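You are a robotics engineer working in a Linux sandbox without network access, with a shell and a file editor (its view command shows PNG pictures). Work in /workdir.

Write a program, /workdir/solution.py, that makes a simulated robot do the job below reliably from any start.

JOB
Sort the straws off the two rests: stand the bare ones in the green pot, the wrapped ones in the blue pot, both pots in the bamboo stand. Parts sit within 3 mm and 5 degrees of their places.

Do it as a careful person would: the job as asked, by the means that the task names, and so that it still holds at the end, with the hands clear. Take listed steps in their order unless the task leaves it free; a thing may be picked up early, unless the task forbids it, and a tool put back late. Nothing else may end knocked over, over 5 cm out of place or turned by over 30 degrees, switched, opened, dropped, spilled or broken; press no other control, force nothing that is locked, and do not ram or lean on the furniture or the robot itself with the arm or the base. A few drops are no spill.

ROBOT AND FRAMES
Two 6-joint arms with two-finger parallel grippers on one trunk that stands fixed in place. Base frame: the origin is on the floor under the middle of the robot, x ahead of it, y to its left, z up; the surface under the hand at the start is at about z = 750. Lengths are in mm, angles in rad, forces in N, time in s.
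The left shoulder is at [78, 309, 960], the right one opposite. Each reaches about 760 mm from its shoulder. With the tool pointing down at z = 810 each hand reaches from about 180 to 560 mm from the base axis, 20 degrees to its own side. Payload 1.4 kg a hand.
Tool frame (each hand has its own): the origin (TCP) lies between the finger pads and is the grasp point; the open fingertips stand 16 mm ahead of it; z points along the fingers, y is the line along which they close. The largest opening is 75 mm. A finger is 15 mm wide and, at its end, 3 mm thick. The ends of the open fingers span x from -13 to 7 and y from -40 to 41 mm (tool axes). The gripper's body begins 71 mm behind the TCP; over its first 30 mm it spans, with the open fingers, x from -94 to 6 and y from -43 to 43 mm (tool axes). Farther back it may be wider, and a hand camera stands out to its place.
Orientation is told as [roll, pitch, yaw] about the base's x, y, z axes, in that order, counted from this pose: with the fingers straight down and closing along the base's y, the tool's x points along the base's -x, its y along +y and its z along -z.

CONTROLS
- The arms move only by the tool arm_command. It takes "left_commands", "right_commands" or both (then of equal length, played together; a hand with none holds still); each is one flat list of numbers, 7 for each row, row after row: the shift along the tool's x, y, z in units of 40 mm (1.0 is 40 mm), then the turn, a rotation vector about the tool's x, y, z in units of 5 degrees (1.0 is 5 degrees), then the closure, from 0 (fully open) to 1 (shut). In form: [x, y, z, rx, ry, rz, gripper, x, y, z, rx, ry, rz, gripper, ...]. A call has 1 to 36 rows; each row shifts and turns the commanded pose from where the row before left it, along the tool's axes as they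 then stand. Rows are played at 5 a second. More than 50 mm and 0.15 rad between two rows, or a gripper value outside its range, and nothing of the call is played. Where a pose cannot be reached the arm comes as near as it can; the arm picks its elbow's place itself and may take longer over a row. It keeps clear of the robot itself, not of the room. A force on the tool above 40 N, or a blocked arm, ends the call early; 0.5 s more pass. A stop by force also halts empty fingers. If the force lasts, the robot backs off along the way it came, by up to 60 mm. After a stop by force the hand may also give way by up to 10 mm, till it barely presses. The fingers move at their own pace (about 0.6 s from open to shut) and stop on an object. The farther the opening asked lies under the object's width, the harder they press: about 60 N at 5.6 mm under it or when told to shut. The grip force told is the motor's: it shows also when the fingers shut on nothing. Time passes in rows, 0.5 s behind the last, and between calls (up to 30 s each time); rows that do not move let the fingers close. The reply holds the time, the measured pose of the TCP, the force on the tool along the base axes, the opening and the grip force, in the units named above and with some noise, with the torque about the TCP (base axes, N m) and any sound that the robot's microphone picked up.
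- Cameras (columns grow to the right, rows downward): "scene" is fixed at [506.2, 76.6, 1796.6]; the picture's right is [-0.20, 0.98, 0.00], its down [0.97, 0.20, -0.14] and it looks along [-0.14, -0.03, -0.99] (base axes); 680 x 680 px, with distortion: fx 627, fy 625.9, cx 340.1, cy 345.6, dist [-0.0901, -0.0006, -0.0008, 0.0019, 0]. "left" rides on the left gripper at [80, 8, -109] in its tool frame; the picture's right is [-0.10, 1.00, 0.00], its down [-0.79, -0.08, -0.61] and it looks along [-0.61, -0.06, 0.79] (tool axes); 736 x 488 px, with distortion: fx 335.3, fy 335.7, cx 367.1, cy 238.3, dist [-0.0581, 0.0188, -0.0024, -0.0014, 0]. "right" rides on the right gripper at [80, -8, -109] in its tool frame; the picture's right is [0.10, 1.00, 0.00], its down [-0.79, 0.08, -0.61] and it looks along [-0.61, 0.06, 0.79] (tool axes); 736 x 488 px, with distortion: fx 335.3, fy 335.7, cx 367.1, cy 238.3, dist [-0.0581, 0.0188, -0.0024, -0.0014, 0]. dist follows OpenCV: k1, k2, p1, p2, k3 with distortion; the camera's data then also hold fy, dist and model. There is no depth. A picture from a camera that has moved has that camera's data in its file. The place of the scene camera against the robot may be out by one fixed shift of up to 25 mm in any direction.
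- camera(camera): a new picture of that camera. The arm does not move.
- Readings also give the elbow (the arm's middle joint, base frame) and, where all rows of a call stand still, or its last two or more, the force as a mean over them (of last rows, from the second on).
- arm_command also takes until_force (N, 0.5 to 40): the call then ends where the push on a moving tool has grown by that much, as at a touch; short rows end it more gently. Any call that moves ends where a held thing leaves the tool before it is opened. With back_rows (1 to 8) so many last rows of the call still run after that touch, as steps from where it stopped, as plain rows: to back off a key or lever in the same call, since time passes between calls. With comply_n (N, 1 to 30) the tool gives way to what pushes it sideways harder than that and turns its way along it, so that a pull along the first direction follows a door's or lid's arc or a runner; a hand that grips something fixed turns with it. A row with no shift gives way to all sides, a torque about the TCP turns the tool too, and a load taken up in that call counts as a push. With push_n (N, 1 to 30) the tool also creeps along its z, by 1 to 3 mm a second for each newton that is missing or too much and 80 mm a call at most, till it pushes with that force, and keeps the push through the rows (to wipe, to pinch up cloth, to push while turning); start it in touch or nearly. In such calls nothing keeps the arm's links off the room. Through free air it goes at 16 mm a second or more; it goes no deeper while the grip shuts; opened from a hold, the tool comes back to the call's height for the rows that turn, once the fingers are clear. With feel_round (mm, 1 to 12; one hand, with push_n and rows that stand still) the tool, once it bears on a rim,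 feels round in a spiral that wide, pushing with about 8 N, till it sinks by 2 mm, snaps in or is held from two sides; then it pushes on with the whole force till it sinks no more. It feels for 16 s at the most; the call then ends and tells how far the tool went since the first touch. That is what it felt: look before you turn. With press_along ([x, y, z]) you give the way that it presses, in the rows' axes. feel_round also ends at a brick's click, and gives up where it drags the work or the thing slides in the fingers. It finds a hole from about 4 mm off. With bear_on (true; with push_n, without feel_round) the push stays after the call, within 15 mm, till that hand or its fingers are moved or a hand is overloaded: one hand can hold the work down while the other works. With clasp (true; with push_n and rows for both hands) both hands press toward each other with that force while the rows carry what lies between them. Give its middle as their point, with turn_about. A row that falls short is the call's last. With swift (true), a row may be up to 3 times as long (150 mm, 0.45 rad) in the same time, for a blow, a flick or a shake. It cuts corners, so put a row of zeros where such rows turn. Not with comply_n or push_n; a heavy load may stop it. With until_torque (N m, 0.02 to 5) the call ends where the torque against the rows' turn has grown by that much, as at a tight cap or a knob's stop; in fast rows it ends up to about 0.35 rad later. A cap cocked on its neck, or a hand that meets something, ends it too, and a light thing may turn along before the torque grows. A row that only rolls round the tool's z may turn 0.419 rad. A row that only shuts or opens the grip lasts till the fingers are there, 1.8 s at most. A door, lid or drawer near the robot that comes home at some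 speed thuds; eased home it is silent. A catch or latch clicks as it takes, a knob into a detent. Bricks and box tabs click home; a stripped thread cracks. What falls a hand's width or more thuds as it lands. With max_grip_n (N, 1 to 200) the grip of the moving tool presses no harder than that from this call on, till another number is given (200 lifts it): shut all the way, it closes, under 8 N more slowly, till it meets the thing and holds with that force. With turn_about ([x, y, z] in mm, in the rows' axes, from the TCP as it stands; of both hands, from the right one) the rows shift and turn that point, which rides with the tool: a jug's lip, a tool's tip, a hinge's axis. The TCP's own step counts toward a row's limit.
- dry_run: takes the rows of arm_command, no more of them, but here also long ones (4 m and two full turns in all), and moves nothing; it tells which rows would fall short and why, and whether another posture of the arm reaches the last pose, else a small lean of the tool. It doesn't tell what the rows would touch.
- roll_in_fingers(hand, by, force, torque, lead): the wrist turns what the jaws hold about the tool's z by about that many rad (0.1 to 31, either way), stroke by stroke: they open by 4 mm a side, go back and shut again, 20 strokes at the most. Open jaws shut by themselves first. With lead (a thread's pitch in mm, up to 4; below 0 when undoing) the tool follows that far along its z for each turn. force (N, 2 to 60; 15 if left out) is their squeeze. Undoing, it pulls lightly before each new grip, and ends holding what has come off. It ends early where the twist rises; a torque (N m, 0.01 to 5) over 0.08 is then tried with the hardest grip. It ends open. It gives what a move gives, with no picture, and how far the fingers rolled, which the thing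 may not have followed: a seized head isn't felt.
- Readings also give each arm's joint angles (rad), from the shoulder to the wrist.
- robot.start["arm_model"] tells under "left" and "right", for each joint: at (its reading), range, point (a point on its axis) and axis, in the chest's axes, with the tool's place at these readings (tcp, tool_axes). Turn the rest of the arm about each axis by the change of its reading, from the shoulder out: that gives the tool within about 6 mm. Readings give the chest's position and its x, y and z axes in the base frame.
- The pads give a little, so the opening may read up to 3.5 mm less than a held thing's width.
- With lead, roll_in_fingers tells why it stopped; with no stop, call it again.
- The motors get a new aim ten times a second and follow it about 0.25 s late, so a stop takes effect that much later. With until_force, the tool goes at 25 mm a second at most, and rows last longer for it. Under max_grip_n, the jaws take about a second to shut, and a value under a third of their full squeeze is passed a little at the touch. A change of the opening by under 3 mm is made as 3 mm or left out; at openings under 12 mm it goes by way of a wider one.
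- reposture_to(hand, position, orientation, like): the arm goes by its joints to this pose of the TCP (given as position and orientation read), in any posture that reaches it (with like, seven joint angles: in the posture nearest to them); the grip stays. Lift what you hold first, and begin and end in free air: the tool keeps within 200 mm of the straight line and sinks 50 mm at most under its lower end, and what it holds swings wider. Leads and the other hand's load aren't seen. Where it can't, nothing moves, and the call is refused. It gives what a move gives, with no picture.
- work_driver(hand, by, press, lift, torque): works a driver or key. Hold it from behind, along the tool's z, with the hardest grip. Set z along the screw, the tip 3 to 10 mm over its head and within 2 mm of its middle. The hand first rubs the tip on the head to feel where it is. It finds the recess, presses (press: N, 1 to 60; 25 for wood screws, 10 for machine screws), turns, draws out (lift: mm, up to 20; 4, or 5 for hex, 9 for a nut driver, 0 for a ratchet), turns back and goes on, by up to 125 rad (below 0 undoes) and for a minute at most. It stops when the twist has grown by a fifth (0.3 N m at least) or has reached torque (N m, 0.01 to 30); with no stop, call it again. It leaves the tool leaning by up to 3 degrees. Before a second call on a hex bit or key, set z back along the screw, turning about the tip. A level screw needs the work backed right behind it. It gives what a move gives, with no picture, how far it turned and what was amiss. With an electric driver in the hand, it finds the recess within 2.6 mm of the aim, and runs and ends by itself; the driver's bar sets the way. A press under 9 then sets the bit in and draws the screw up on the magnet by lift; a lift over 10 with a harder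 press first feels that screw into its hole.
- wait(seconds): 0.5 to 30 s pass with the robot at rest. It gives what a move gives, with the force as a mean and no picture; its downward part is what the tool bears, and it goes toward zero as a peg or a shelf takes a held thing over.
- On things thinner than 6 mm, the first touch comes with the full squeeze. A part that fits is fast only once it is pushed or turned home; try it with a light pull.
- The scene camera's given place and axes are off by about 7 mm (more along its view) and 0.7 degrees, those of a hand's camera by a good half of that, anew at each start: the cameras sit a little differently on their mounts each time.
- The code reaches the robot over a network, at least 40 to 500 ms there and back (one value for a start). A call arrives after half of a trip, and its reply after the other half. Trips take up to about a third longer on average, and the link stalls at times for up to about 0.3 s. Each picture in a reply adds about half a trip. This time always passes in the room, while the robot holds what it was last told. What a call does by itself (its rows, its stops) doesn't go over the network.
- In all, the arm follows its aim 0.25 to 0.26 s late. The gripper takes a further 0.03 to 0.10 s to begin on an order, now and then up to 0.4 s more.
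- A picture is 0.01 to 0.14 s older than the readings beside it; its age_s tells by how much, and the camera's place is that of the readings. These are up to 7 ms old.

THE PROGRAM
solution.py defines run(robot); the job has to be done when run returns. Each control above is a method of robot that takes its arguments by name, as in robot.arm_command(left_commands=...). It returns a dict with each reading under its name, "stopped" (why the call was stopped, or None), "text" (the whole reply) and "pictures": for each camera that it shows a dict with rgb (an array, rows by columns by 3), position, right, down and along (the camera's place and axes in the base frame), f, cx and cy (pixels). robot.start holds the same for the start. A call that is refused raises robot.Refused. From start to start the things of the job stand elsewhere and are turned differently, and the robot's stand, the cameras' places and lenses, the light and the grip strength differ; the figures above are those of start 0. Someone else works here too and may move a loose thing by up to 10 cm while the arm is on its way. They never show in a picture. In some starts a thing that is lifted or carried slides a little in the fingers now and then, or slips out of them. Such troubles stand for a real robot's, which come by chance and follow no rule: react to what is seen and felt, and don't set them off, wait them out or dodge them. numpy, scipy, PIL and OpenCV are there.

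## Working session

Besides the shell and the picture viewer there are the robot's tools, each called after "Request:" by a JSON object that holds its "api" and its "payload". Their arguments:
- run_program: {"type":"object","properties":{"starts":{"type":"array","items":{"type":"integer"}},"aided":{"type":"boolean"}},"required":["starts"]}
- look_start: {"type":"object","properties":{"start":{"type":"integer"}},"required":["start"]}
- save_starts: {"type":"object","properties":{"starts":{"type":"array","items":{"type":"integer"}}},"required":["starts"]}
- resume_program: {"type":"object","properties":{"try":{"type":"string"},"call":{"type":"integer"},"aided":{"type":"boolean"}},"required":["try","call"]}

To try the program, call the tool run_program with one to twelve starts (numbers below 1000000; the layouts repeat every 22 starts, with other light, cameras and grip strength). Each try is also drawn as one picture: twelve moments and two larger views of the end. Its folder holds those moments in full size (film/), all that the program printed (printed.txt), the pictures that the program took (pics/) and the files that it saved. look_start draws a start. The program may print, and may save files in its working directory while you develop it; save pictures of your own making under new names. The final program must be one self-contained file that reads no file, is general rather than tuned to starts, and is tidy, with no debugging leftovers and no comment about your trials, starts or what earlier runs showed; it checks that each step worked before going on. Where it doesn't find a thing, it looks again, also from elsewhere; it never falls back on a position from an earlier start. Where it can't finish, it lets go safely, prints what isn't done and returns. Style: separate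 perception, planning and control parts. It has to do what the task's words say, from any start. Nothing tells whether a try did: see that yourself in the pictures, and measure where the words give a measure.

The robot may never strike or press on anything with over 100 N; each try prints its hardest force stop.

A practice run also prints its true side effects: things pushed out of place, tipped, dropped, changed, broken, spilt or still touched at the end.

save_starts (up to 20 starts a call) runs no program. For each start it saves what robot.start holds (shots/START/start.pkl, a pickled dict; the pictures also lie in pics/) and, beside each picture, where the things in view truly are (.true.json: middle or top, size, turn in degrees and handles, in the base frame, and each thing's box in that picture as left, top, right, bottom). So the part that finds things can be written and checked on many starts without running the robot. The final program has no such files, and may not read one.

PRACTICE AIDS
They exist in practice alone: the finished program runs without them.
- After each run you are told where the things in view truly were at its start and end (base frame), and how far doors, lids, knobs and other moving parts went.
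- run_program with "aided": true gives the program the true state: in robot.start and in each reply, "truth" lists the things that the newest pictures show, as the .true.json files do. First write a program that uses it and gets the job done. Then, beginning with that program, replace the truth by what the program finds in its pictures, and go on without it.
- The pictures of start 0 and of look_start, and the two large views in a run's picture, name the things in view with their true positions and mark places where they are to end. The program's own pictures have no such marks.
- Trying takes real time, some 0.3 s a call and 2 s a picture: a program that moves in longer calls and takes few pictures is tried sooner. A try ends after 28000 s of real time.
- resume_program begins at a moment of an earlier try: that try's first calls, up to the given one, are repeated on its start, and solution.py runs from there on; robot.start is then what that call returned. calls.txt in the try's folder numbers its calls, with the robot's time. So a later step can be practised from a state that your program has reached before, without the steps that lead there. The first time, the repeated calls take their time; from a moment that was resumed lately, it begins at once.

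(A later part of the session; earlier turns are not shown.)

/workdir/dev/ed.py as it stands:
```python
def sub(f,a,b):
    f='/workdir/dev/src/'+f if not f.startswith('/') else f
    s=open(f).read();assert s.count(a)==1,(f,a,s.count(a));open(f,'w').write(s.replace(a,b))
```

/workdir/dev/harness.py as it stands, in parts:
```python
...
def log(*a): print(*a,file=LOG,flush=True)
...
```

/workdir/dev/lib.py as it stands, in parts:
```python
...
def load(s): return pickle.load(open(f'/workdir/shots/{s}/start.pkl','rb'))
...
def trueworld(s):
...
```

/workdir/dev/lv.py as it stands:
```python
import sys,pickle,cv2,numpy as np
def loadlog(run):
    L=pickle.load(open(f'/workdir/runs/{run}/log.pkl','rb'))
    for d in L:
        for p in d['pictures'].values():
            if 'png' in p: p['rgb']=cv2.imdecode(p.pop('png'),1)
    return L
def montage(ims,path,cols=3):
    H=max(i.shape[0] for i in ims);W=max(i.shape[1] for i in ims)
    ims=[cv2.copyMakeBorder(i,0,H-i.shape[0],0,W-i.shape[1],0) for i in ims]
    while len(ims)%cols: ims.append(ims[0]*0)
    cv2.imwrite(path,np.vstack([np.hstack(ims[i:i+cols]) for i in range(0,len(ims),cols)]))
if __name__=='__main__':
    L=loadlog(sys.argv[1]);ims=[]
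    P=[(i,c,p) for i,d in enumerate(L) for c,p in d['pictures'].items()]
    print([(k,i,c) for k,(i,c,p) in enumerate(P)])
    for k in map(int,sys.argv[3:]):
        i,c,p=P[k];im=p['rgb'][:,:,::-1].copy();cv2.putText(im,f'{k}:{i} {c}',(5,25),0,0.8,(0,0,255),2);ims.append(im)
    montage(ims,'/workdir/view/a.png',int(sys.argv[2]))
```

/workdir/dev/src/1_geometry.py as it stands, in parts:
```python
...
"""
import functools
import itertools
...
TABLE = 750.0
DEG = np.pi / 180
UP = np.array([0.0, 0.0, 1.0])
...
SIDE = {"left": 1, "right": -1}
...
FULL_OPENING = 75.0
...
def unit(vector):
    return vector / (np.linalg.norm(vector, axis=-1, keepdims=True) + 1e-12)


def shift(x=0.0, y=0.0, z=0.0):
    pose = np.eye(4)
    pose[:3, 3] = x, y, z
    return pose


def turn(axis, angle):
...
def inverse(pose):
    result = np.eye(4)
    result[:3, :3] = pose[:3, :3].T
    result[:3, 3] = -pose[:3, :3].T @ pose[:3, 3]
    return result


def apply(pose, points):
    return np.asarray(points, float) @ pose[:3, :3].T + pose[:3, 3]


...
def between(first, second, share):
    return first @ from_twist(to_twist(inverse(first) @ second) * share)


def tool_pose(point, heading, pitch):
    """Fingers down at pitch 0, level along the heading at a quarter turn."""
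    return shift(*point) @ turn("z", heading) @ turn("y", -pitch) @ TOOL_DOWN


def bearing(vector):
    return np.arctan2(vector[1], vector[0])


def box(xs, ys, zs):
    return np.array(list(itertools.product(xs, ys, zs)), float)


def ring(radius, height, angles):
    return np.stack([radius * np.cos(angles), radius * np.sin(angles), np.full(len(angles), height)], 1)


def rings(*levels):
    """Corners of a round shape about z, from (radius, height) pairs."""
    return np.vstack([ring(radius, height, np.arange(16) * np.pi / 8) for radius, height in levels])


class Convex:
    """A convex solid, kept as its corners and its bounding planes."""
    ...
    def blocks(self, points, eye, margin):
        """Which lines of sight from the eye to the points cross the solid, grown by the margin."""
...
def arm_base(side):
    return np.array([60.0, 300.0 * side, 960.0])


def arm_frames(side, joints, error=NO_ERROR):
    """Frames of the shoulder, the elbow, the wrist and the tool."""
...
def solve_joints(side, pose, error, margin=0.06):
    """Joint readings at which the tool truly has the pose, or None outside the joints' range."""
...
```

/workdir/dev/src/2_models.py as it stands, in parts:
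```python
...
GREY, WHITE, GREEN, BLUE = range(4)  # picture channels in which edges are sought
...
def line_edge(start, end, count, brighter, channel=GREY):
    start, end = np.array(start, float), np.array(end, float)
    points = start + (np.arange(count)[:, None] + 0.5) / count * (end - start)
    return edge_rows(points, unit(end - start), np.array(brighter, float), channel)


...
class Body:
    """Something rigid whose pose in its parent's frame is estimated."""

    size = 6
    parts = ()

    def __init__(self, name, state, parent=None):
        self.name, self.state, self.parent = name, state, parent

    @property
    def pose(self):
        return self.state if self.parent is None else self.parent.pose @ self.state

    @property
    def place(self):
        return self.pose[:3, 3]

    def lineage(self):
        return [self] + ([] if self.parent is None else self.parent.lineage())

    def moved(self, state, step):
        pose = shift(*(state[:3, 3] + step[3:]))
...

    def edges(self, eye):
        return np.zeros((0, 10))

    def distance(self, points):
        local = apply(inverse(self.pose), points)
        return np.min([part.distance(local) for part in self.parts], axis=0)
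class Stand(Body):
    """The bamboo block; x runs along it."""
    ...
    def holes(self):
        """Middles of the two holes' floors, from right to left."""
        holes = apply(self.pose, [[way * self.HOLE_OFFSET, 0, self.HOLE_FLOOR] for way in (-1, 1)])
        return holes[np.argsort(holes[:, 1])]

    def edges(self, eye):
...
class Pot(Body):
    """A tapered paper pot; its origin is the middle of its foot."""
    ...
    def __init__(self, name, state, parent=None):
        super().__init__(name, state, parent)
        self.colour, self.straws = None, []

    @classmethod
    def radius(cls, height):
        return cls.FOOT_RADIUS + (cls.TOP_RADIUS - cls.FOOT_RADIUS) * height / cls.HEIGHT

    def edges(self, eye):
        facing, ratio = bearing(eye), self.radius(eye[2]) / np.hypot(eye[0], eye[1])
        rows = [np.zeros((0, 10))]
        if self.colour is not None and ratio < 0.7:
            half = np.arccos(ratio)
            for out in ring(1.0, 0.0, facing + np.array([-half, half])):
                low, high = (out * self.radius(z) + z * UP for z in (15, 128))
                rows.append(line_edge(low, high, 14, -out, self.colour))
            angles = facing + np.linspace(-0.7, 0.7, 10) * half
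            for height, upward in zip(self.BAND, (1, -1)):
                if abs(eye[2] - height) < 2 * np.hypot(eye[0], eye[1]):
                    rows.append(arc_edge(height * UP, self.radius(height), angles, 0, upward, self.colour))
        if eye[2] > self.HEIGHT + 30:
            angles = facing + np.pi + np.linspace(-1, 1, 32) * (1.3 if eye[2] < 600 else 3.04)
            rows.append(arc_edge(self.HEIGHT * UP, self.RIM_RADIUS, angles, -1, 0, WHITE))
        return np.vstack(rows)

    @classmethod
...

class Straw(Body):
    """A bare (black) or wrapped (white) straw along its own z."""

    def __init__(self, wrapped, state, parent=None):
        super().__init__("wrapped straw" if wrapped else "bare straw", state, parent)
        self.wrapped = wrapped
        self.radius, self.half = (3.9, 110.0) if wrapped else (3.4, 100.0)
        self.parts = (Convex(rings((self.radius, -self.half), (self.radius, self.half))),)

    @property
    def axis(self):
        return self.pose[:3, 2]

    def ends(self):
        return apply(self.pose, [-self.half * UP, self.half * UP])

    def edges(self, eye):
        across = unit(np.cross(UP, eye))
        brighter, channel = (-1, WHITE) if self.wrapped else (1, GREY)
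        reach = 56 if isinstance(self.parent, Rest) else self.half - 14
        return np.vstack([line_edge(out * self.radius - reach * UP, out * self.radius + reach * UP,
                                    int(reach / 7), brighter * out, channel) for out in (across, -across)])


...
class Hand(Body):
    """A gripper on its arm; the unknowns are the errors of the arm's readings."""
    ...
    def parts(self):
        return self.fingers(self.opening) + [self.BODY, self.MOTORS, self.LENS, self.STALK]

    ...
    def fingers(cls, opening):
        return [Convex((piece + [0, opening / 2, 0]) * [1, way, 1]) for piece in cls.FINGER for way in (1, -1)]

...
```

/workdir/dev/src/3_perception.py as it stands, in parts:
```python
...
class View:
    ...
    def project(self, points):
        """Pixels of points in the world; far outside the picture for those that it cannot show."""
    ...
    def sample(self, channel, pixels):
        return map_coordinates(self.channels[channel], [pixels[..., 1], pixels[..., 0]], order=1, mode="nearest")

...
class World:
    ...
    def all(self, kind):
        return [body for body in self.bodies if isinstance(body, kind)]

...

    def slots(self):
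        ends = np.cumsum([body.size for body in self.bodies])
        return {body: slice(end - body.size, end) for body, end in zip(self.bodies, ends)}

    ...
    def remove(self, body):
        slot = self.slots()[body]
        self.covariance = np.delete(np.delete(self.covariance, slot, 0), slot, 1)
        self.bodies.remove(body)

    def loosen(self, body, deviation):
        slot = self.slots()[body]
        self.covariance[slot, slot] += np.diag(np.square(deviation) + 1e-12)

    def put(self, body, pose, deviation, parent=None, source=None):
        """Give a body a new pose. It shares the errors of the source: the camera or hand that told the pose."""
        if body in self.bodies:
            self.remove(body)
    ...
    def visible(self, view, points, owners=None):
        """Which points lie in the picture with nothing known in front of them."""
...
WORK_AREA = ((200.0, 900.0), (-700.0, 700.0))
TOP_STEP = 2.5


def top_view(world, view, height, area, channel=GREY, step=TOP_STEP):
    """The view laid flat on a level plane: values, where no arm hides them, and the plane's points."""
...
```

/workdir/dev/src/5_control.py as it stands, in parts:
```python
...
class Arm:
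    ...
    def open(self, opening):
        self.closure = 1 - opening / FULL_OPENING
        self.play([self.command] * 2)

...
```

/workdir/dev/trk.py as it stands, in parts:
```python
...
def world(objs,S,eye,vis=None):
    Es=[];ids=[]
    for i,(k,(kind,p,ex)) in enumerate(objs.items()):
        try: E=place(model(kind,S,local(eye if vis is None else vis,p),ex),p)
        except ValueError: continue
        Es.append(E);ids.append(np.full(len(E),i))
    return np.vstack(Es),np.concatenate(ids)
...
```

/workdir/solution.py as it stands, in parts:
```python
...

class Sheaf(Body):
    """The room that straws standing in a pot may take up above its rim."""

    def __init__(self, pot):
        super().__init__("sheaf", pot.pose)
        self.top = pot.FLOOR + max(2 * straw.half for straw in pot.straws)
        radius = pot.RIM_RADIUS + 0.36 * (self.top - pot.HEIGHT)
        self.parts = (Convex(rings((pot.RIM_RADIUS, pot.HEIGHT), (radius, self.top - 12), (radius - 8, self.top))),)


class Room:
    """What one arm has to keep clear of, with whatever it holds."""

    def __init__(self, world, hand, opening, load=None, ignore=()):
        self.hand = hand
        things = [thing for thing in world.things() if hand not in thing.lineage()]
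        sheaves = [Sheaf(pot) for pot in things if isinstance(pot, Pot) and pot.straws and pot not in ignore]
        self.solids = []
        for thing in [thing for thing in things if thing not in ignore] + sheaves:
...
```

```bash
cd /workdir/dev && cat > e3.py <<'E'
from ed import sub
# ---- models
sub('2_models.py','''        self.colour, self.straws = None, []
''','''        self.colour, self.straws = None, []
        self.squeeze = 1.0  # how far a grip flattens it along its y
''')
sub('2_models.py','''    def edges(self, eye):
        facing, ratio = bearing(eye), self.radius(eye[2]) / np.hypot(eye[0], eye[1])
''','''    def edges(self, eye):
        scale = np.array([1, self.squeeze, 1])
        eye = eye / scale
        facing, ratio = bearing(eye), self.radius(eye[2]) / np.hypot(eye[0], eye[1])
''')
sub('2_models.py','''-1, 0, WHITE))
        return np.vstack(rows)
''','''-1, 0, WHITE))
        return np.vstack(rows) * np.r_[scale, np.ones(7)]
''')
sub('2_models.py','''        self.wrapped = wrapped
''','''        self.wrapped = wrapped
        self.sign, self.channel = (1, WHITE) if wrapped else (-1, GREY)  # brighter or darker than its ground
''')
sub('2_models.py','''        brighter, channel = (-1, WHITE) if self.wrapped else (1, GREY)
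        reach = 56 if isinstance(self.parent, Rest) else self.half - 14
        return np.vstack([line_edge(out * self.radius - reach * UP, out * self.radius + reach * UP,
                                    int(reach / 7), brighter * out, channel) for out in (across, -across)])
''','''        reach = 56 if isinstance(self.parent, Rest) and not self.wrapped else self.half - 14
        count = int(reach / np.clip(np.linalg.norm(eye) / 60, 3, 7))
        return np.vstack([line_edge(out * self.radius - reach * UP, out * self.radius + reach * UP,
                                    count, -self.sign * out, self.channel) for out in (across, -across)])
''')
sub('2_models.py','''    def lineage(self):''','''    @property
    def axis(self):
        return self.pose[:3, 2]

    def lineage(self):''')
sub('2_models.py','''    @property
    def axis(self):
        return self.pose[:3, 2]

    def ends(self):''','''    def ends(self):''')
# ---- perception
sub('3_perception.py','''    def slots(self):''','''    def held(self, hand):
        return next((thing for thing in self.things() if thing.parent is hand), None)

    def slots(self):''')
sub('3_perception.py','''    def loosen(self, body, deviation):
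        slot = self.slots()[body]
        self.covariance[slot, slot] += np.diag(np.square(deviation) + 1e-12)
''','''    def loosen(self, body, deviation):
        """Add to the doubt about a body. A held thing turns about the grasp point."""
        slot, root = self.slots()[body], np.diag(deviation)
        if isinstance(body.parent, Hand) and body in self.things():
            root[3:] += np.cross(root[:3].T, body.state[:3, 3]).T
        self.covariance[slot, slot] += root @ root.T + 1e-9 * np.eye(body.size)
''')
E
python e3.py && cat >> src/3_perception.py <<'E'


def fit_lengthwise(world, view, straw):
    """Slide a straw's estimate along its axis to where the view shows its ends."""
    reach = 45
    line = straw.place + np.arange(-straw.half - reach, straw.half + reach + 1)[:, None] * straw.axis
    across = (straw.radius + 3) * unit(np.cross(straw.axis, view.camera.place - straw.place))
    middle, *beside = straw.sign * view.sample(straw.channel, view.project(np.array([line, line + across, line - across])))
    contrast = middle - np.max(beside, axis=0)
    evidence = np.clip(contrast / (15 if straw.wrapped else 4) - 1, -1, 1) * world.visible(view, line, [straw] * len(line))
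    offsets = np.arange(-reach, reach + 1)
    scores = np.convolve(evidence, np.ones(int(2 * straw.half) + 1), "valid") - 0.3 * abs(offsets)
    straw.state = straw.state @ shift(z=offsets[scores.argmax()])


def ridges(values, clear, angle, length):
    """How much a straw-like bright line at that angle stands out, for each spot of a top view."""
    along, half = np.array([np.sin(angle), np.cos(angle)]), int(length / 2 / RIDGE_STEP)
    beside = [cv2.warpAffine(values, np.c_[np.eye(2), way * 7 / RIDGE_STEP * along[::-1] * [1, -1]],
                             values.shape[::-1], borderMode=cv2.BORDER_REPLICATE) for way in (1, -1)]
    kernel = np.zeros((2 * half + 1, 2 * half + 1), np.float32)
    cv2.line(kernel, *[tuple((half + way * half * along).round().astype(int).tolist()) for way in (1, -1)], 1)
    return cv2.filter2D(np.clip(values - np.maximum(*beside), -4, 16) * clear, -1, kernel / kernel.sum())


def stray_candidates(world, view, tidy_view, wrapped):
    """Straws of one kind that the view shows off their notches and the tidy view does not, with a score each."""
    model, height = Straw(wrapped, None), 10.0
    values, clear, points = top_view(world, view, height, WORK_AREA, model.channel, RIDGE_STEP)
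    before = tidy_view.sample(model.channel, tidy_view.project(points)).astype(np.float32)
    eye = view.camera.place
    for thing in world.all((Pot, Straw)):
        back = inverse(thing.pose)
        solid = Sheaf(thing) if isinstance(thing, Pot) and thing.straws else thing
        for part in {*thing.parts, *solid.parts}:
            clear &= ~part.blocks(apply(back, points), apply(back, eye), 1.5)
    for rest in world.all(Rest) if wrapped else []:
        back = inverse(rest.pose)
        for rib in rest.parts[1:]:
            clear &= ~rib.blocks(apply(back, points), apply(back, eye), 0)
    angles = np.arange(0, 180, 2.5) * DEG
    scores = np.array([ridges(model.sign * values, clear, angle, 2 * model.half)
                       - cv2.dilate(ridges(model.sign * before, clear, angle, 2 * model.half), np.ones((3, 3))).clip(0)
                       for angle in angles])
    for _ in range(3):
        angle, row, column = np.unravel_index(scores.argmax(), scores.shape)
        pose = shift(*points[row, column]) @ turn("z", angles[angle]) @ turn("y", np.pi / 2)
        yield scores.max(), Straw(wrapped, pose)
        local = apply(inverse(pose), points)
        scores[:, (np.hypot(local[..., 0], local[..., 1]) < 12) & (abs(local[..., 2]) < 2 * model.half)] = 0
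E
python - <<'E'
from ed import sub
sub('3_perception.py','TOP_STEP = 2.5\n','TOP_STEP, RIDGE_STEP = 2.5, 2.0  # mm to a pixel in views laid flat\n')
s=open('/workdir/dev/src/4_planning.py').read()
a=s.index('class Sheaf');b=s.index('class Room')
sheaf=s[a:b]
open('/workdir/dev/src/4_planning.py','w').write(s[:a]+s[b:])
sub('2_models.py','class Straw(Body):',sheaf+'class Straw(Body):')
E
cat > src/4_planning.py <<'E'
# ============================================================================
# Planning: clearance, routes, viewpoints, grasps and releases
# ============================================================================

STRAW_OPENING = 27.0
POT_GRIP_HEIGHT = 86.0
POT_STANDOFF = 58.0  # how far behind its grasp the open hand comes down beside a pot
POT_LIFT = Stand.HEIGHT + 15
ROBOT_BODY = (Convex(box((-100, 180), (-420, 420), (780, 900))),
              Convex(box((10, 115), (245, 355), (880, 1020))), Convex(box((10, 115), (-355, -245), (880, 1020))))
NO_LOAD = np.zeros((0, 3))


def cloud(solid, spacing):
    """Points spread over a convex solid."""
    first, second = np.triu_indices(len(solid.corners), 1)
    shares = np.linspace(0, 1, 25)[:, None, None]
    points = (solid.corners[first] * shares + solid.corners[second] * (1 - shares)).reshape(-1, 3)
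    points = np.vstack([solid.corners, points[solid.distance(points) > -1]])
    kept = np.unique((points / spacing).round(), axis=0, return_index=True)[1]
    return np.vstack([solid.corners, points[kept]])


@functools.lru_cache(maxsize=None)
def hand_cloud(opening):
    return np.vstack([cloud(part, 6) for part in Hand.fingers(opening)]
                     + [cloud(part, 16) for part in (Hand.BODY, Hand.MOTORS, Hand.LENS, Hand.STALK)])


@functools.lru_cache(maxsize=None)
def link_cloud(solid):
    return cloud(solid, 45)


def load_cloud(thing, held):
    """Points of a straw or a pot that has that pose in the tool."""
    if isinstance(thing, Straw):
        return apply(held, np.linspace(-thing.half - 4, thing.half + 4, 20)[:, None] * UP)
    return apply(held, rings(*[(Pot.radius(z), z) for z in np.linspace(0, Pot.HEIGHT, 8)]))


def arm_points(hand, joints):
    """A few points along the forearm and the hand, to keep the two arms apart."""
    _, elbow, wrist, tool = arm_frames(hand.side, joints, hand.state)
    return np.vstack([np.linspace(elbow[:3, 3], wrist[:3, 3], 3), apply(tool, [[-44, 0, -150], [-30, 0, -60], [0, 0, 0]])])


def outward(hand, point):
    """The level direction from the arm's base to a point."""
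    return unit((point - arm_base(hand.side)) * [1, 1, 0])


def raised(pose, height):
    return shift(z=height) @ pose


def backed_off(pose, distance):
    """The pose drawn back on the level, against the way that the fingers point."""
    return shift(*(-distance * unit(pose[:3, 2] * [1, 1, 0]))) @ pose


class Room:
    """What one arm has to keep clear of: the things, the robot's body and the other arm in the given postures."""

    def __init__(self, world, hand, opening, load=NO_LOAD, ignore=(), other_postures=()):
        self.hand = hand
        self.points = np.vstack([hand_cloud(round(opening)), load])
        things = [thing for thing in world.things() if not isinstance(thing.parent, Hand) and thing not in ignore]
        things += [Sheaf(pot) for pot in things if isinstance(pot, Pot) and pot.straws]
        self.solids = [self._entry(thing.pose, part) for thing in things for part in thing.parts]
        self.solids += [self._entry(np.eye(4), part) for part in ROBOT_BODY]
        self.other_arm = [arm_points(world.other(hand), joints) for joints in other_postures]

    @staticmethod
    def _entry(pose, part):
        corners = apply(pose, part.corners)
        return inverse(pose), part, corners.min(0) - 60, corners.max(0) + 60

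    def gap_of(self, points):
        """The least distance of the points from the table and the solids, up to 60 mm."""
        gap = min(60.0, points[:, 2].min() - TABLE)
        points = points[points[:, 2] < TABLE + 330]
        for back, part, low, high in self.solids:
            near = points[((points > low) & (points < high)).all(1)]
            if len(near):
                gap = min(gap, part.distance(apply(back, near)).min())
        return gap

    def gap(self, joints):
        tool = arm_frames(self.hand.side, joints, self.hand.state)[3]
        links = [apply(pose, link_cloud(solid)) for pose, solid in self.hand.links(joints)[1:]]
        apart = [np.linalg.norm(arm_points(self.hand, joints)[:, None] - points, axis=-1).min() - 190
                 for points in self.other_arm]
        return min([self.gap_of(np.vstack([apply(tool, self.points)] + links))] + apart)

    def joints(self, pose):
        return solve_joints(self.hand.side, pose, self.hand.state)

    def reaches(self, pose, spare):
        """Whether the arm would still reach the pose if it lay that much farther out."""
        return self.joints(shift(*(spare * outward(self.hand, pose[:3, 3]))) @ pose) is not None

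    def admits(self, poses, margin):
        """Whether the arm reaches all the poses and keeps the margin at each."""
        postures = []
        for pose in poses:
            postures.append(self.joints(pose))
            if postures[-1] is None:
                return False
        return all(self.gap(joints) >= margin for joints in postures)

    def route(self, goal, margin=22.0):
        """Postures that lead from the present one to the goal, or None. Near a tight end the margin tapers off."""
        start = self.hand.joints
        ends = [(joints, self.gap(joints) - 3) for joints in (start, goal)]

        def clear(joints):
            return self.gap(joints) >= min([margin] + [gap + 50 * abs(joints - end).max() for end, gap in ends])

        for vias in self._detours(start, goal):
            stops = [start] + vias + [goal]
            if all(joints is not None for joints in vias) and all(
                    clear(joints) for first, second in zip(stops, stops[1:])
                    for joints in np.linspace(first, second, 2 + int(abs(second - first).max() / 0.04))[1:]):
                return stops[1:]
        return None

    def _detours(self, start, goal):
        ends = [arm_frames(self.hand.side, joints, self.hand.state)[3] for joints in (start, goal)]
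        yield []
        for rise, back in itertools.product((50, 110, 190, 280), (0, 50, 120)):
            lifted = [self.joints(shift(*(rise * UP - back * outward(self.hand, pose[:3, 3]))) @ pose) for pose in ends]
            yield from ([lifted[0]], [lifted[1]], lifted)
        random = np.random.default_rng(0)
        for count in [1] * 120 + [2] * 200:
            yield [self.joints(shift(*random.normal([-40, 0, 100], 90)) @ between(*ends, share))
                   for share in np.sort(random.uniform(size=count))]

    def level_route(self, start, goal, margin=7.0):
        """Poses that lead a load from the start to the goal in straight lines, as low as can be, or None."""
        across = unit(np.cross(UP, goal[:3, 3] - start[:3, 3]))
        for rise, aside in itertools.product((0, 50, 130, 230), (0, 30, -30, 60, -60, 100, -100, 140, -140)):
            first, last = raised(start, rise), raised(goal, rise)
            stops = [start, first, shift(*(aside * across)) @ between(first, last, 0.5), last, goal]
            poses = [between(a, b, share) for a, b in zip(stops, stops[1:])
                     for share in np.linspace(0, 1, 2 + int(np.linalg.norm(b[:3, 3] - a[:3, 3]) / 12))[1:]]
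            if self.admits(poses, margin):
                return [pose for pose, needed in zip(stops[1:], (rise, aside, rise, True)) if needed]
        return None


def viewpoints(room, camera, target, pitches, distances, swings=(0, 20, -20, 40, -40)):
    """Postures in which the hand's camera shows the target between the fingers, the preferred first."""
    heading = bearing(outward(room.hand, target))
    for swing, distance, pitch in itertools.product(swings, distances, pitches):
        pose = tool_pose(target, heading - room.hand.side * swing * DEG, pitch * DEG)
        pose = pose @ shift(*-(camera.state[:3, 3] + distance * np.array([-np.sin(21 * DEG), 0, np.cos(21 * DEG)])))
        if room.admits([pose], 35):
            yield room.joints(pose)


def straw_view(grasp):
    """From here the hand's camera shows the straw that it is about to grasp."""
    return raised(grasp @ shift(35), 60)


def straw_grasps(world, hand, straw, spare):
    """Grasps near the end of a lying straw that will be its top, the preferred first."""
    room = Room(world, hand, STRAW_OPENING, ignore=[straw])
    options = [(0.8 * abs(lean - 2) + abs(stub - 23), way, stub, lean * DEG) for way in (1, -1)
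               for stub in (14, 18, 22, 27, 33, 42, 50, 58, 66, 80) for lean in range(-10, 35, 5)]
    for _, way, stub, lean in sorted(options):
        axis = way * straw.axis
        centred = tool_pose(straw.place + (straw.half - stub) * axis, bearing(axis), lean + np.arcsin(axis[2]))
        if not room.reaches(centred, spare) or not room.reaches(raised(centred, 60), spare):
            continue
        lying_low = centred[2, 3] < TABLE + 14
        for depth in (8.0, 11.0, 13.0, 14.5) if lying_low else (5.0, 8.0):
            pose = centred @ shift(1, 0, -depth)
            if room.admits([pose], -1.5 if lying_low else 3) and room.admits(
                    [raised(pose, 12), raised(pose, 30), raised(pose, 60), straw_view(pose)], 3):
                yield pose
                break


def straw_releases(world, hand, straw, held, pot, spare):
    """Poses clear of the pot, at its mouth and at the release, for a straw that has that pose in the tool."""
    room = Room(world, hand, STRAW_OPENING, ignore=[straw])
    loaded = Room(world, hand, STRAW_OPENING, load_cloud(straw, held), ignore=[straw])
    down = held[:3, 2] * np.sign(held[0, 2])
    tip = held[:3, 3] + straw.half * down
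    top = Sheaf(pot).top if pot.straws else pot.HEIGHT
    heading = bearing(outward(hand, pot.place))
    options = [(abs(tilt - 5) + 0.3 * abs(swing) + 0.5 * (height - 40) + short, tilt * DEG, swing * DEG, height, short)
               for tilt in (0, 6, 12, 18) for swing in range(-48, 49, 12)
               for height in range(40, 80 if spare else 105, 9) for short in ((0,) if spare else (0, 10))]
    for _, tilt, swing, height, short in sorted(options):
        pose = tool_pose(np.zeros(3), heading + swing, np.pi / 2 + np.arctan2(-down[2], down[0]) - tilt)
        axis, reach = -pose[:3, :3] @ down, pose[:3, :3] @ tip
        if height - reach[2] < top + 12:
            continue
        level = (height + pot.HEIGHT) / 2
        middle = pot.place + level * UP - short * outward(hand, pot.place)
        release, halfway, mouth = (shift(*(middle + axis * (z - level) / axis[2] - reach)) @ pose
                                   for z in (height, level, pot.HEIGHT + 12))
        clear = raised(mouth, max(top - pot.HEIGHT, 12))
        if (room.reaches(clear, spare) and room.admits([release, halfway, mouth], 4 + spare / 4)
                and loaded.admits([clear], 3) and room.admits([leaving(release)], 4)):
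            yield clear, mouth, release


def leaving(release):
    return raised(backed_off(release, 45), 35)


def plan_straw(world, hand, straw, pot, spare=10.0):
    """A grasp of the straw and the release in the pot that goes with it, or None."""
    for grasp in itertools.islice(straw_grasps(world, hand, straw, spare / 2), 16):
        for _, _, release in straw_releases(world, hand, straw, inverse(grasp) @ straw.pose, pot, spare):
            return grasp, release
    return None


def pot_grip(pitch):
    """The pose of a pot in a tool that holds it from the side."""
    return inverse(tool_pose([-8, 0, POT_GRIP_HEIGHT], 0, pitch))


def pot_hold(held, place, heading):
    """The tool's pose at which a pot with that pose in the tool stands upright at the place."""
    grip = inverse(held)
    return shift(*place) @ turn("z", heading - bearing(grip[:3, 2])) @ grip


def pot_approach(hold):
    """The poses by which the open hand comes to a pot; it leaves by the same."""
    return [raised(backed_off(hold, POT_STANDOFF + 20), 90), raised(backed_off(hold, POT_STANDOFF), 40),
            backed_off(hold, POT_STANDOFF)]


def pot_holds(world, hand, pot, held, place, margin):
    """Holds of the pot at a place that have a free way in and out, as (cost, pose), the freest first."""
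    room = Room(world, hand, FULL_OPENING, ignore=[pot])
    options = []
    for swing in range(-64, 65, 8):
        hold = pot_hold(held, place, bearing(outward(hand, place)) + swing * DEG)
        poses = [hold, raised(hold, TABLE + POT_LIFT - place[2]), backed_off(hold, POT_STANDOFF / 2)] + pot_approach(hold)
        if room.reaches(hold, margin) and room.admits(poses, margin):
            gap = min(room.gap(room.joints(pose)) for pose in poses)
            options.append((0.08 * abs(swing) - min(gap, 16), hold))
    return sorted(options, key=lambda option: option[0])


def pot_carries(world, hand, pot, held, start, place, margin):
    """Ways from a lifted pose to above the place, as (cost, route, hold at the place), the freest first."""
    room = Room(world, hand, 2 * Pot.radius(POT_GRIP_HEIGHT), load_cloud(pot, held), ignore=[pot])
    for cost, hold in pot_holds(world, hand, pot, held, place, margin)[:4]:
        route = room.level_route(start, raised(hold, TABLE + POT_LIFT - place[2]), margin)
        if route is not None:
            yield cost + len(route) + 0.05 * (max(pose[2, 3] for pose in route) - start[2, 3]), route, hold


def plan_pot(world, pot, place):
    """The best way to bring the pot to the place, as (cost, hand, hold at the pot, hold at the place), or None."""
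    options = []
    for hand, pitch in itertools.product(world.hands.values(), (70, 67, 64, 60)):
        held = pot_grip(pitch * DEG)
        for cost, hold in pot_holds(world, hand, pot, held, pot.place, 5)[:1]:
            stretch = np.linalg.norm((pot.place - arm_base(hand.side))[:2])
            lifted = raised(hold, TABLE + POT_LIFT - pot.place[2])
            for more, _, goal in itertools.islice(pot_carries(world, hand, pot, held, lifted, place, 5), 1):
                options.append((cost + more + 1.2 * (70 - pitch) + 0.04 * stretch, hand, hold, goal))
    return min(options, key=lambda option: option[0], default=None)


@contextlib.contextmanager
def supposing(pot, place):
    """Plan for a while as if the pot stood at the place."""
    state, pot.state = pot.state, shift(*place)
    try:
        yield
    finally:
        pot.state = state


def choose_straw(world, straw, pot):
    """The hand that can stand the straw in the pot, with its grasp and release, or None."""
    for hand in sorted(world.hands.values(), key=lambda hand: np.linalg.norm(straw.place - arm_base(hand.side))):
        plan = plan_straw(world, hand, straw, pot)
        if plan is not None:
            return hand, *plan
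    return None


def filling_places(world, pot):
    """Free places on the table within easy reach of both arms, the best first."""
    room = Room(world, world.hands["left"], FULL_OPENING, ignore=[pot])
    body = rings((Pot.RIM_RADIUS, 62), (Pot.RIM_RADIUS, Pot.HEIGHT))
    options = []
    for x, y in itertools.product(range(360, 720, 20), range(-200, 201, 20)):
        place = np.array([x, y, TABLE])
        stretch = max(np.linalg.norm((place - arm_base(side))[:2]) for side in SIDE.values())
        floor = min(thing.distance(place + rings((Pot.FOOT_RADIUS, 5))).min() for thing in world.things() if thing is not pot)
        gap = room.gap_of(place + body)
        if stretch < 715 and floor > 25 and gap > 25:
            options.append((np.linalg.norm(place - pot.place) + 1.5 * max(stretch - 660, 0) - 2 * min(gap, 50), x, y))
    return [np.array([x, y, TABLE]) for _, x, y in sorted(options)]


def plan_staging(world, pot, straws):
    """A place for the pot at which all the straws can be stood in it, or None."""
    for place in filling_places(world, pot)[:25]:
        with supposing(pot, place):
            served = all(choose_straw(world, straw, pot) for straw in straws)
        if served and plan_pot(world, pot, place):
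            return place
    return None


E
python - <<'E'
from ed import sub
sub('1_geometry.py','import functools','import contextlib\nimport functools')
sub('3_perception.py','''    def held(self, hand):''','''    def other(self, hand):
        return next(other for other in self.hands.values() if other is not hand)

    def held(self, hand):''')
E
cat > t2.py <<'E'
from lib import *
for s in map(int,sys.argv[1:]):
    t0=time.time();w=trueworld(s);P={p.name:p for p in w.all(Pot)};out=[]
    for wr in(False,True):
        pot=P['blue' if wr else 'green'];pot.straws=[Straw(wr,None)]
        S=[st for st in w.all(Straw) if st.wrapped==wr]
        if not all(choose_straw(w,st,pot) for st in S):
            pl=plan_staging(w,pot,S);out.append('STAGE%s'%(None if pl is None else pl[:2].astype(int)))
            if pl is not None: pot.state=shift(*pl)
        for st in S:
            c=choose_straw(w,st,pot)
            if c is None: out.append('--');continue
            h,g,r=c;held=inverse(g)@st.pose;T=r@held
            out.append('%s%d/%d/%d'%(h.name[0],round(np.arcsin(abs(held[2,2]))/DEG*-np.sign(held[2,2]*held[0,2])),round(np.arccos(min(1,abs(T[2,2])))/DEG),T[2,3]-st.half*abs(T[2,2])-754))
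            w.remove(st)
    t1=time.time();H=dict(zip(('green','blue'),w.all(Stand)[0].holes()))
    for a,b in(('green','blue'),('blue','green')):
        p=plan_pot(w,P[a],H[a])
        with supposing(P[a],H[a]): q=plan_pot(w,P[b],H[b])
        out.append('|'+' '.join('%s:%s'%(n[0],'--' if x is None else '%s%.0f@%.0f'%(x[1].name[0],x[0],np.arccos(-x[2][2,2])/DEG)) for n,x in((a,p),(b,q))))
    print(s,' '.join(out),'%.0f+%.0fs'%(t1-t0,time.time()-t1),flush=True)
E
(python t2.py 0 1 2 3 4 5 6 7 8 9 10 > /tmp/a.txt 2>&1 & python t2.py 11 12 13 14 15 16 17 18 19 20 21 > /tmp/b.txt 2>&1; wait); cat /tmp/a.txt /tmp/b.txt
```

```text
0 r10/6/45 r5/6/36 r5/6/36 l0/6/36 l0/6/36 l0/6/36 l0/6/36 r10/0/54 r5/0/54 r5/0/45 l0/6/44 l0/6/45 |g:r-3@70 b:l-1@70 |b:l-1@70 g:r-3@70 1+10s
1 l5/0/45 l5/0/45 l5/0/45 l5/0/45 r10/6/45 r15/6/54 r15/6/54 l0/6/44 l5/6/45 r10/0/54 r10/0/54 r20/0/63 |g:r0@70 b:l-1@70 |b:l-1@70 g:r0@70 2+8s
2 r15/6/54 r10/6/45 r10/6/45 l0/6/36 l0/6/36 l0/6/36 l0/6/36 r15/6/54 r10/6/45 r10/6/45 l0/6/45 l0/6/44 |g:r-3@70 b:l-0@70 |b:l-0@70 g:r-3@70 1+8s
3 r0/6/36 r0/6/36 r5/6/36 l10/6/45 l10/6/45 l15/6/54 l20/6/54 r5/0/45 r5/0/45 r5/0/45 l10/0/54 l15/0/54 |g:r-4@70 b:l2@70 |b:l2@70 g:r-4@70 1+8s
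4 r0/6/36 r0/6/36 r5/6/36 l0/0/36 l0/0/36 l0/0/36 l5/0/45 r0/6/45 r0/6/45 r5/6/45 l0/6/44 l5/6/45 |g:r-4@70 b:l-1@67 |b:l-1@67 g:r-4@70 1+7s
5 STAGENone l25/0/63 l25/0/63 l25/0/63 -- r15/6/54 r15/6/54 r15/6/54 STAGENone -- -- -- -- -- |g:r2@64 b:l4@67 |b:l4@67 g:r2@64 85+8s
6 STAGENone -- -- -- -- -- -- -- STAGENone -- -- -- r20/0/63 -- |g:r-5@70 b:-- |b:r5@64 g:r-5@70 67+6s
7 STAGENone r10/6/45 r10/6/45 r10/6/45 l0/6/36 l0/6/36 l0/6/36 -- STAGE[620  80] r10/0/54 r10/0/54 r10/0/54 l0/6/44 l5/6/45 |g:r-2@70 b:l-1@70 |b:l0@70 g:r-2@70 36+8s
8 l10/0/45 l10/0/45 l15/6/54 l15/6/54 r15/6/54 r10/6/45 r10/6/45 l10/6/54 l15/6/54 r15/0/54 r10/0/54 r10/0/54 |g:r-2@70 b:l-2@70 |b:l-2@70 g:r-2@70 1+9s
9 l10/6/45 l5/6/36 l5/6/36 l10/6/45 r10/6/45 r5/6/36 r5/6/36 l10/6/45 l10/6/45 r15/0/63 r15/0/63 r15/0/63 |g:r-2@70 b:l-2@70 |b:l-2@70 g:r-2@70 2+8s
10 STAGENone l25/0/63 l25/0/63 l25/0/63 -- -- -- -- STAGENone -- -- -- -- -- |g:r1@64 b:l4@67 |b:l4@67 g:r4@64 84+8s
11 STAGENone -- -- -- -- -- -- -- STAGENone l20/0/63 l20/0/63 -- -- -- |g:r4@64 b:l1@67 |b:l1@67 g:r4@64 39+11s
12 r5/6/36 r10/6/45 r10/6/45 l0/0/36 l0/0/36 l0/0/36 l5/0/45 r10/6/45 r5/6/45 r10/6/45 l0/6/44 l0/6/44 |g:r-2@70 b:l-5@70 |b:l-5@70 g:r-2@70 1+8s
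13 STAGENone -- -- -- -- r25/0/72 r25/0/72 r25/0/72 STAGENone l20/0/63 -- -- -- -- |g:r-1@70 b:l4@64 |b:l4@64 g:r-1@70 108+9s
14 r10/6/45 r5/6/36 r5/6/36 l10/0/45 l10/0/45 l10/0/45 l10/0/45 r10/6/53 r10/6/45 r5/0/45 l10/6/45 l10/6/45 |g:r-4@70 b:l-0@70 |b:l-0@70 g:r-4@70 1+9s
15 r5/6/36 r5/6/36 r5/6/36 l10/6/45 l10/6/45 l15/6/54 l15/6/54 r10/0/54 r10/0/54 r10/0/54 l10/6/54 l15/6/54 |g:r1@70 b:l1@67 |b:l1@67 g:r1@70 2+8s
16 l10/6/45 l5/6/36 l10/6/45 l10/6/45 r10/6/45 r5/6/36 r5/6/36 l10/6/45 l10/6/45 r20/6/63 r5/6/45 r5/6/45 |g:r0@67 b:l-1@70 |b:l-1@70 g:r0@67 1+8s
17 STAGENone r5/6/36 r15/6/54 r20/6/54 l25/0/63 -- -- -- STAGENone r10/6/53 r10/6/45 -- -- -- |g:r0@67 b:l5@64 |b:l6@64 g:r0@67 78+9s
18 STAGE[640   0] r10/6/45 r10/6/45 r10/6/45 l15/6/54 l15/6/54 l15/6/54 l20/6/54 r10/6/45 r10/6/45 r15/6/54 l15/6/54 l20/0/63 |g:l3@67 b:l3@67 |b:r-1@64 g:r1@70 9+9s
19 r0/6/36 r0/6/36 r0/6/36 l0/6/36 l0/6/36 l0/6/36 l0/6/36 r0/6/45 r0/6/44 r0/6/45 l0/6/44 l0/6/44 |g:r-5@70 b:l-6@70 |b:l-6@70 g:r-5@70 1+7s
20 STAGE[ 560 -200] r10/6/45 r10/6/45 r15/6/54 l10/0/45 l15/0/54 l15/0/54 l25/0/63 r10/6/45 r10/6/45 r15/6/54 l15/0/54 l20/0/63 |g:r-4@70 b:l4@67 |b:l5@67 g:r-4@70 4+6s
21 l5/0/45 l5/0/45 l5/0/45 l10/0/45 r15/6/54 r15/6/54 r15/6/54 l5/0/44 l10/6/45 r15/0/54 r15/0/54 r20/0/63 |g:r-2@70 b:l1@70 |b:l1@70 g:r-2@70 1+7s
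```

```bash
cd /workdir/dev && cat > t5.py <<'E'
from lib import *
for run in sys.argv[1:]:
    L=pickle.load(open(f'/workdir/runs/{run}/log.pkl','rb'))
    T=[d['truth'] for d in L if 'scene' in d['pictures'] and 'truth' in d]
    T=[t['things'] if isinstance(t,dict) else t for t in T]
    t=T[-1];out=[]
    for p in [x for x in t if 'pot' in x['name']]:
        o=[]
        for s in t:
            if 'straw' in s['name'] and 'rest' not in s['name'] and np.hypot(*(np.array(s['centre'])-p['centre'])[:2])<45:
                d=np.array(s['centre'])-p['centre'];o.append('%d(%d,%d)'%(bearing(d)/DEG,np.hypot(*d[:2]),min(s['tilt'],180-s['tilt'])))
        out.append(p['name'][0]+' '+' '.join(o))
    print(run,*out)
E
python t5.py 006_start15 007_start1 007_start2 007_start3 007_start4 007_start9 007_start21; python - <<'E'
import pickle
L=pickle.load(open('/workdir/runs/007_start3/log.pkl','rb'))
print([(i,list(d['pictures'])) for i,d in enumerate(L) if d['pictures']][14:40])
E
```

```text
006_start15 g -75(19,18) -114(21,19) -90(15,17) -95(22,16) -38(24,14) 8(19,20) -51(17,20) b 25(21,20) -23(19,21) -51(27,13) 169(17,22) -169(22,17)
007_start1 g -123(23,18) -139(17,21) 167(9,17) -172(15,17) -76(25,12) -135(9,19) 167(18,20) b 159(22,17) -30(25,15)
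007_start2 g -8(19,18) 21(21,17) -16(10,19) 45(21,18) -43(23,14) 30(13,18) -34(15,18) b -54(20,20) 60(20,20) -28(27,13) 19(18,22) 39(23,18)
007_start3 g -45(24,14) -45(15,20) -90(15,16) -129(15,21) -27(23,14) -67(18,19) -104(19,19) b 15(21,19) 76(21,20) -19(24,16) 33(14,19) 56(18,21)
007_start4 g -27(19,20) 23(19,19) 63(4,15) 65(12,16) -57(20,17) 33(10,19) 53(18,20) b -72(19,21) 54(22,20) -45(25,14) 53(10,18) 33(18,21)
007_start9 g -107(19,20) -21(13,19) -57(9,19) -82(23,15) -36(25,13) -82(15,16) -53(18,20) b -17(26,14) -38(19,22)
007_start21 g -64(23,15) -71(15,21) 59(13,21) 36(18,20) -27(23,14) 77(18,20) -96(17,20) b -2(20,21) -38(17,17) -40(26,13) -14(12,14) 58(21,20)
[(28, ['right']), (30, ['right']), (33, ['left']), (39, ['left']), (41, ['left']), (42, ['scene']), (46, ['scene']), (48, ['left']), (53, ['left']), (55, ['left']), (56, ['scene']), (60, ['scene']), (62, ['left']), (67, ['left']), (69, ['left']), (70, ['scene']), (74, ['scene']), (76, ['left']), (81, ['left']), (83, ['left']), (84, ['scene']), (88, ['scene']), (91, ['right']), (96, ['right']), (98, ['right']), (99, ['scene'])]
```

```bash
cd /workdir/dev && cat > e4.py <<'E'
from ed import sub
s=open('/workdir/dev/src/4_planning.py').read()
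a=s.index('def straw_view');b=s.index('def leaving')
s=s[:a]+'''def above(grasp, height):
    """A pose on the way to a straw: straight down at the last, before that along the leaning fingers."""
    return raised(backed_off(grasp, max(height - 12, 0) * max(grasp[2, 0], 0) / abs(grasp[2, 2])), height)


def straw_view(grasp):
    """From here the hand's camera shows the straw that it is about to grasp."""
    return raised(grasp @ shift(35), 65)


def straw_grasps(world, hand, straw, spare):
    """Grasps near the end of a lying straw that will be its top, the preferred first."""
    room = Room(world, hand, STRAW_OPENING, ignore=[straw])
    options = [(0.8 * abs(lean - 2) + abs(stub - 23), way, stub, lean * DEG) for way in (1, -1)
               for stub in (14, 18, 22, 27, 32, 42, 48, 56, 64, 80) for lean in range(-10, 40, 5)]
    for _, way, stub, lean in sorted(options):
        axis = way * straw.axis
        centred = tool_pose(straw.place + (straw.half - stub) * axis, bearing(axis), lean + np.arcsin(axis[2]))
        if not room.reaches(centred, spare):
            continue
        lying_low = centred[2, 3] < TABLE + 14
        for depth in (8.0, 11.0, 13.0, 14.5) if lying_low else (5.0, 8.0):
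            pose = centred @ shift(1, 0, -depth)
            if room.admits([pose], -1.5 if lying_low else 3) and room.admits(
                    [above(pose, 12), above(pose, 30), above(pose, 60), straw_view(pose)], 3):
                yield pose
                break


def straw_releases(world, hand, straw, held, pot, spare):
    """Poses clear of the pot, at its mouth and at the release, for a straw that has that pose in the tool."""
    room = Room(world, hand, STRAW_OPENING, ignore=[straw])
    loaded = Room(world, hand, STRAW_OPENING, load_cloud(straw, held), ignore=[straw])
    down = held[:3, 2] * np.sign(held[0, 2])
    tip = held[:3, 3] + straw.half * down
    top = Sheaf(pot).top if pot.straws else pot.HEIGHT
    heading = bearing(outward(hand, pot.place))
    # The straw's tilt away from the hand, and how far short of the pot's middle it passes the rim.
    slants = ((6, -5), (0, 0), (12, -10), (0, 9), (-4, 18))
    options = [(5 * rank + 0.3 * abs(swing) + 0.5 * height, tilt * DEG, short, swing * DEG, height)
               for rank, (tilt, short) in enumerate(slants) for swing in range(-45, 46, 15)
               for height in range(40, 90 if spare else 115, 8)]
    for _, tilt, short, swing, height in sorted(options):
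        pose = tool_pose(np.zeros(3), heading + swing, np.pi / 2 + np.arctan2(-down[2], down[0]) - tilt)
        axis, reach = -pose[:3, :3] @ down, pose[:3, :3] @ tip
        if height - reach[2] < top + 12:
            continue
        passage = pot.place + pot.HEIGHT * UP - ring(short, 0.0, [heading + swing])[0]
        release, halfway, mouth = (shift(*(passage + axis * z / axis[2] - reach)) @ pose
                                   for z in (height - pot.HEIGHT, (height - pot.HEIGHT) / 2, 12))
        clear = raised(mouth, max(top - pot.HEIGHT, 12))
        if (room.reaches(clear, spare) and room.admits([release, halfway, mouth], 3 + spare / 5)
                and loaded.admits([clear], 3) and room.admits([leaving(release)], 3)):
            yield clear, mouth, release


'''+s[b:]
open('/workdir/dev/src/4_planning.py','w').write(s)
E
python e4.py; python - <<'E'
import sys;sys.path.insert(0,'/workdir/dev')
from lib import *
print(tool_pose([0,0,0],0,20*DEG))
E
(timeout 550 python t2.py 5 6 7 18 3 > /tmp/a.txt 2>&1 & timeout 550 python t2.py 10 11 13 17 20 > /tmp/b.txt 2>&1; wait); cat /tmp/a.txt /tmp/b.txt
```

```text
[[-0.94  0.    0.34  0.  ]
 [ 0.    1.    0.    0.  ]
 [-0.34  0.   -0.94  0.  ]
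 [ 0.    0.    0.    1.  ]]
5 l25/6/60 l25/6/60 l25/6/60 l25/6/60 r15/6/44 r15/6/44 r15/6/44 l25/0/68 l25/0/68 r15/4/52 r15/4/52 r15/4/52 |g:r0@70 b:l1@67 |b:l1@67 g:r0@70 2+7s
6 STAGENone -- -- -- -- r5/6/76 r20/6/52 -- STAGENone -- -- -- r20/0/60 -- |g:r-5@70 b:-- |b:r5@64 g:r-5@70 86+6s
7 STAGENone r10/6/44 r5/6/36 r10/6/44 l0/6/36 l0/6/36 l0/6/36 -- STAGE[600  80] r10/6/44 r10/6/44 r10/6/44 l0/6/43 l20/0/76 |g:r-2@70 b:l-1@67 |b:l0@70 g:r-2@70 39+7s
18 STAGE[640   0] r10/6/44 r10/6/44 r10/6/44 l10/6/44 l15/6/44 l15/6/44 l20/6/52 r10/6/44 r10/6/44 r10/6/44 l15/6/52 l20/0/60 |g:l3@67 b:l3@67 |b:r-1@64 g:r1@70 8+9s
3 r0/6/36 r0/6/36 r0/6/36 l5/0/36 l10/6/44 l10/6/44 l15/6/44 r0/0/36 r0/0/36 r5/0/44 l10/0/52 l15/0/52 |g:r-4@70 b:l2@70 |b:l2@70 g:r-4@70 1+7s
10 STAGENone l20/6/52 l25/6/60 l25/6/60 l20/4/84 -- -- -- l25/0/68 l25/0/68 r30/4/68 r30/4/68 r30/4/68 |g:r1@64 b:l2@70 |b:l2@70 g:r4@64 70+7s
11 STAGENone l20/4/52 l20/4/52 l20/4/52 l20/4/52 r20/0/84 -- -- STAGENone l20/0/60 l20/0/60 -- -- -- |g:r4@64 b:l-2@70 |b:l-2@70 g:r4@64 130+8s
13 l10/4/84 l10/4/84 l10/4/84 l15/4/84 r25/6/60 r25/6/60 r25/6/60 l20/0/60 l20/0/68 r25/0/68 r25/0/68 r25/0/68 |g:r-2@70 b:l3@67 |b:l3@67 g:r-2@70 5+6s
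17 STAGENone r5/6/36 r10/6/44 r15/6/44 l20/0/52 l25/0/60 l30/0/60 -- STAGENone r10/6/51 r5/6/44 r25/0/84 l25/0/68 -- |g:r0@67 b:l5@64 |b:l6@64 g:r0@67 88+6s
20 r10/6/44 r10/6/44 r10/6/44 l10/4/44 l15/4/44 l15/4/44 l20/4/44 r10/6/44 r10/6/44 r15/6/52 l10/0/52 l20/0/60 |g:r-3@70 b:l4@67 |b:l4@67 g:r-3@70 1+6s
```

```bash
cd /workdir/dev && python - <<'E'
from ed import sub
sub('4_planning.py','max(grasp[2, 0], 0)','max(-grasp[2, 0], 0)')
E
cat > t6.py <<'E'
from lib import *
for s in map(int,sys.argv[1:]):
    w=trueworld(s);P={p.name:p for p in w.all(Pot)}
    for st in w.all(Straw):
        h=w.hands['left' if st.parent.name=='restL' else 'right'];pot=P['blue' if st.wrapped else 'green'];pot.straws=[st]
        if plan_straw(w,h,st,pot): continue
        G=list(itertools.islice(straw_grasps(w,h,st,5),16))
        o=[]
        for g in G:
            held=inverse(g)@st.pose;o.append('%d/%d'%(round(np.arcsin(abs(held[2,2]))/DEG),st.half-np.hypot(held[0,3],held[2,3]-5)))
        print(s,h.name,st.name,st.place.round(),'r pot %d'%np.linalg.norm((pot.place-arm_base(h.side))[:2]),o[:8])
E
python t6.py 6 7 10 11 17
```

```text
6 left bare straw [480. 228. 772.] r pot 801 ['10/18', '10/14', '15/18', '15/14', '20/18', '20/14', '25/20', '25/16']
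6 left wrapped straw [479. 197. 772.] r pot 783 ['10/22', '10/27', '15/22', '15/27', '15/18', '20/22', '20/27', '15/14']
6 left bare straw [478. 166. 772.] r pot 801 ['10/18', '15/18', '15/14', '20/18', '20/14', '25/20', '25/16', '30/20']
6 left bare straw [476. 136. 772.] r pot 801 ['15/18', '15/14', '20/18', '20/14', '25/20', '25/16', '30/20', '30/16']
6 left wrapped straw [475. 105. 772.] r pot 783 ['15/27', '20/22', '20/27', '20/18', '25/24', '25/29', '20/14', '25/18']
6 left bare straw [474.  74. 772.] r pot 801 ['20/18', '20/14', '25/20', '25/16', '30/20', '30/16', '35/20', '35/16']
6 right wrapped straw [ 484. -383.  772.] r pot 703 ['30/29', '35/22', '35/29', '35/18', '35/16', '20/65', '0/81', '5/80']
6 right bare straw [ 524. -500.  772.] r pot 572 ['25/20', '30/20', '30/16', '35/20', '35/16', '20/56', '15/64', '25/58']
6 right wrapped straw [ 534. -529.  772.] r pot 703 ['35/22', '35/29', '35/18', '35/14', '25/66', '30/66', '35/66', '20/80']
7 left wrapped straw [412. 178. 772.] r pot 539 ['35/22', '35/29', '35/18', '20/65', '25/66', '10/80', '30/66', '35/66']
7 left bare straw [412. 148. 772.] r pot 585 ['30/58', '35/58', '25/66', '30/66', '35/66', '15/80', '20/80', '25/82']
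10 right bare straw [ 566. -279.  772.] r pot 605 ['30/20', '30/16', '35/20', '35/16', '20/56', '25/58', '20/64', '30/58']
10 right bare straw [ 561. -340.  772.] r pot 605 ['30/20', '30/16', '35/20', '35/16', '20/56', '15/64', '25/58', '20/64']
10 right bare straw [ 558. -371.  772.] r pot 605 ['30/20', '30/16', '35/20', '35/16', '20/56', '15/64', '25/58', '20/64']
11 right wrapped straw [ 572. -193.  772.] r pot 668 ['35/22', '35/29', '35/18', '35/14', '25/66', '30/66', '35/66', '20/80']
11 right bare straw [ 569. -224.  772.] r pot 692 ['30/20', '30/16', '35/20', '35/16', '20/56', '25/58', '20/64', '30/58']
11 right wrapped straw [ 566. -255.  772.] r pot 668 ['30/24', '30/29', '30/18', '35/22', '35/29', '30/14', '35/18', '35/14']
11 right bare straw [ 564. -285.  772.] r pot 692 ['30/20', '30/16', '35/20', '35/16', '20/56', '15/64', '25/58', '20/64']
11 right wrapped straw [ 558. -347.  772.] r pot 668 ['30/24', '30/29', '30/18', '35/22', '35/29', '30/14', '35/18', '35/14']
17 left wrapped straw [524.  63. 772.] r pot 697 ['30/29', '35/22', '35/29', '35/18', '35/14', '25/66', '30/66', '35/66']
17 left bare straw [524.  32. 772.] r pot 738 ['35/20', '35/16', '25/58', '30/58', '35/58', '25/66', '30/66', '35/66']
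```

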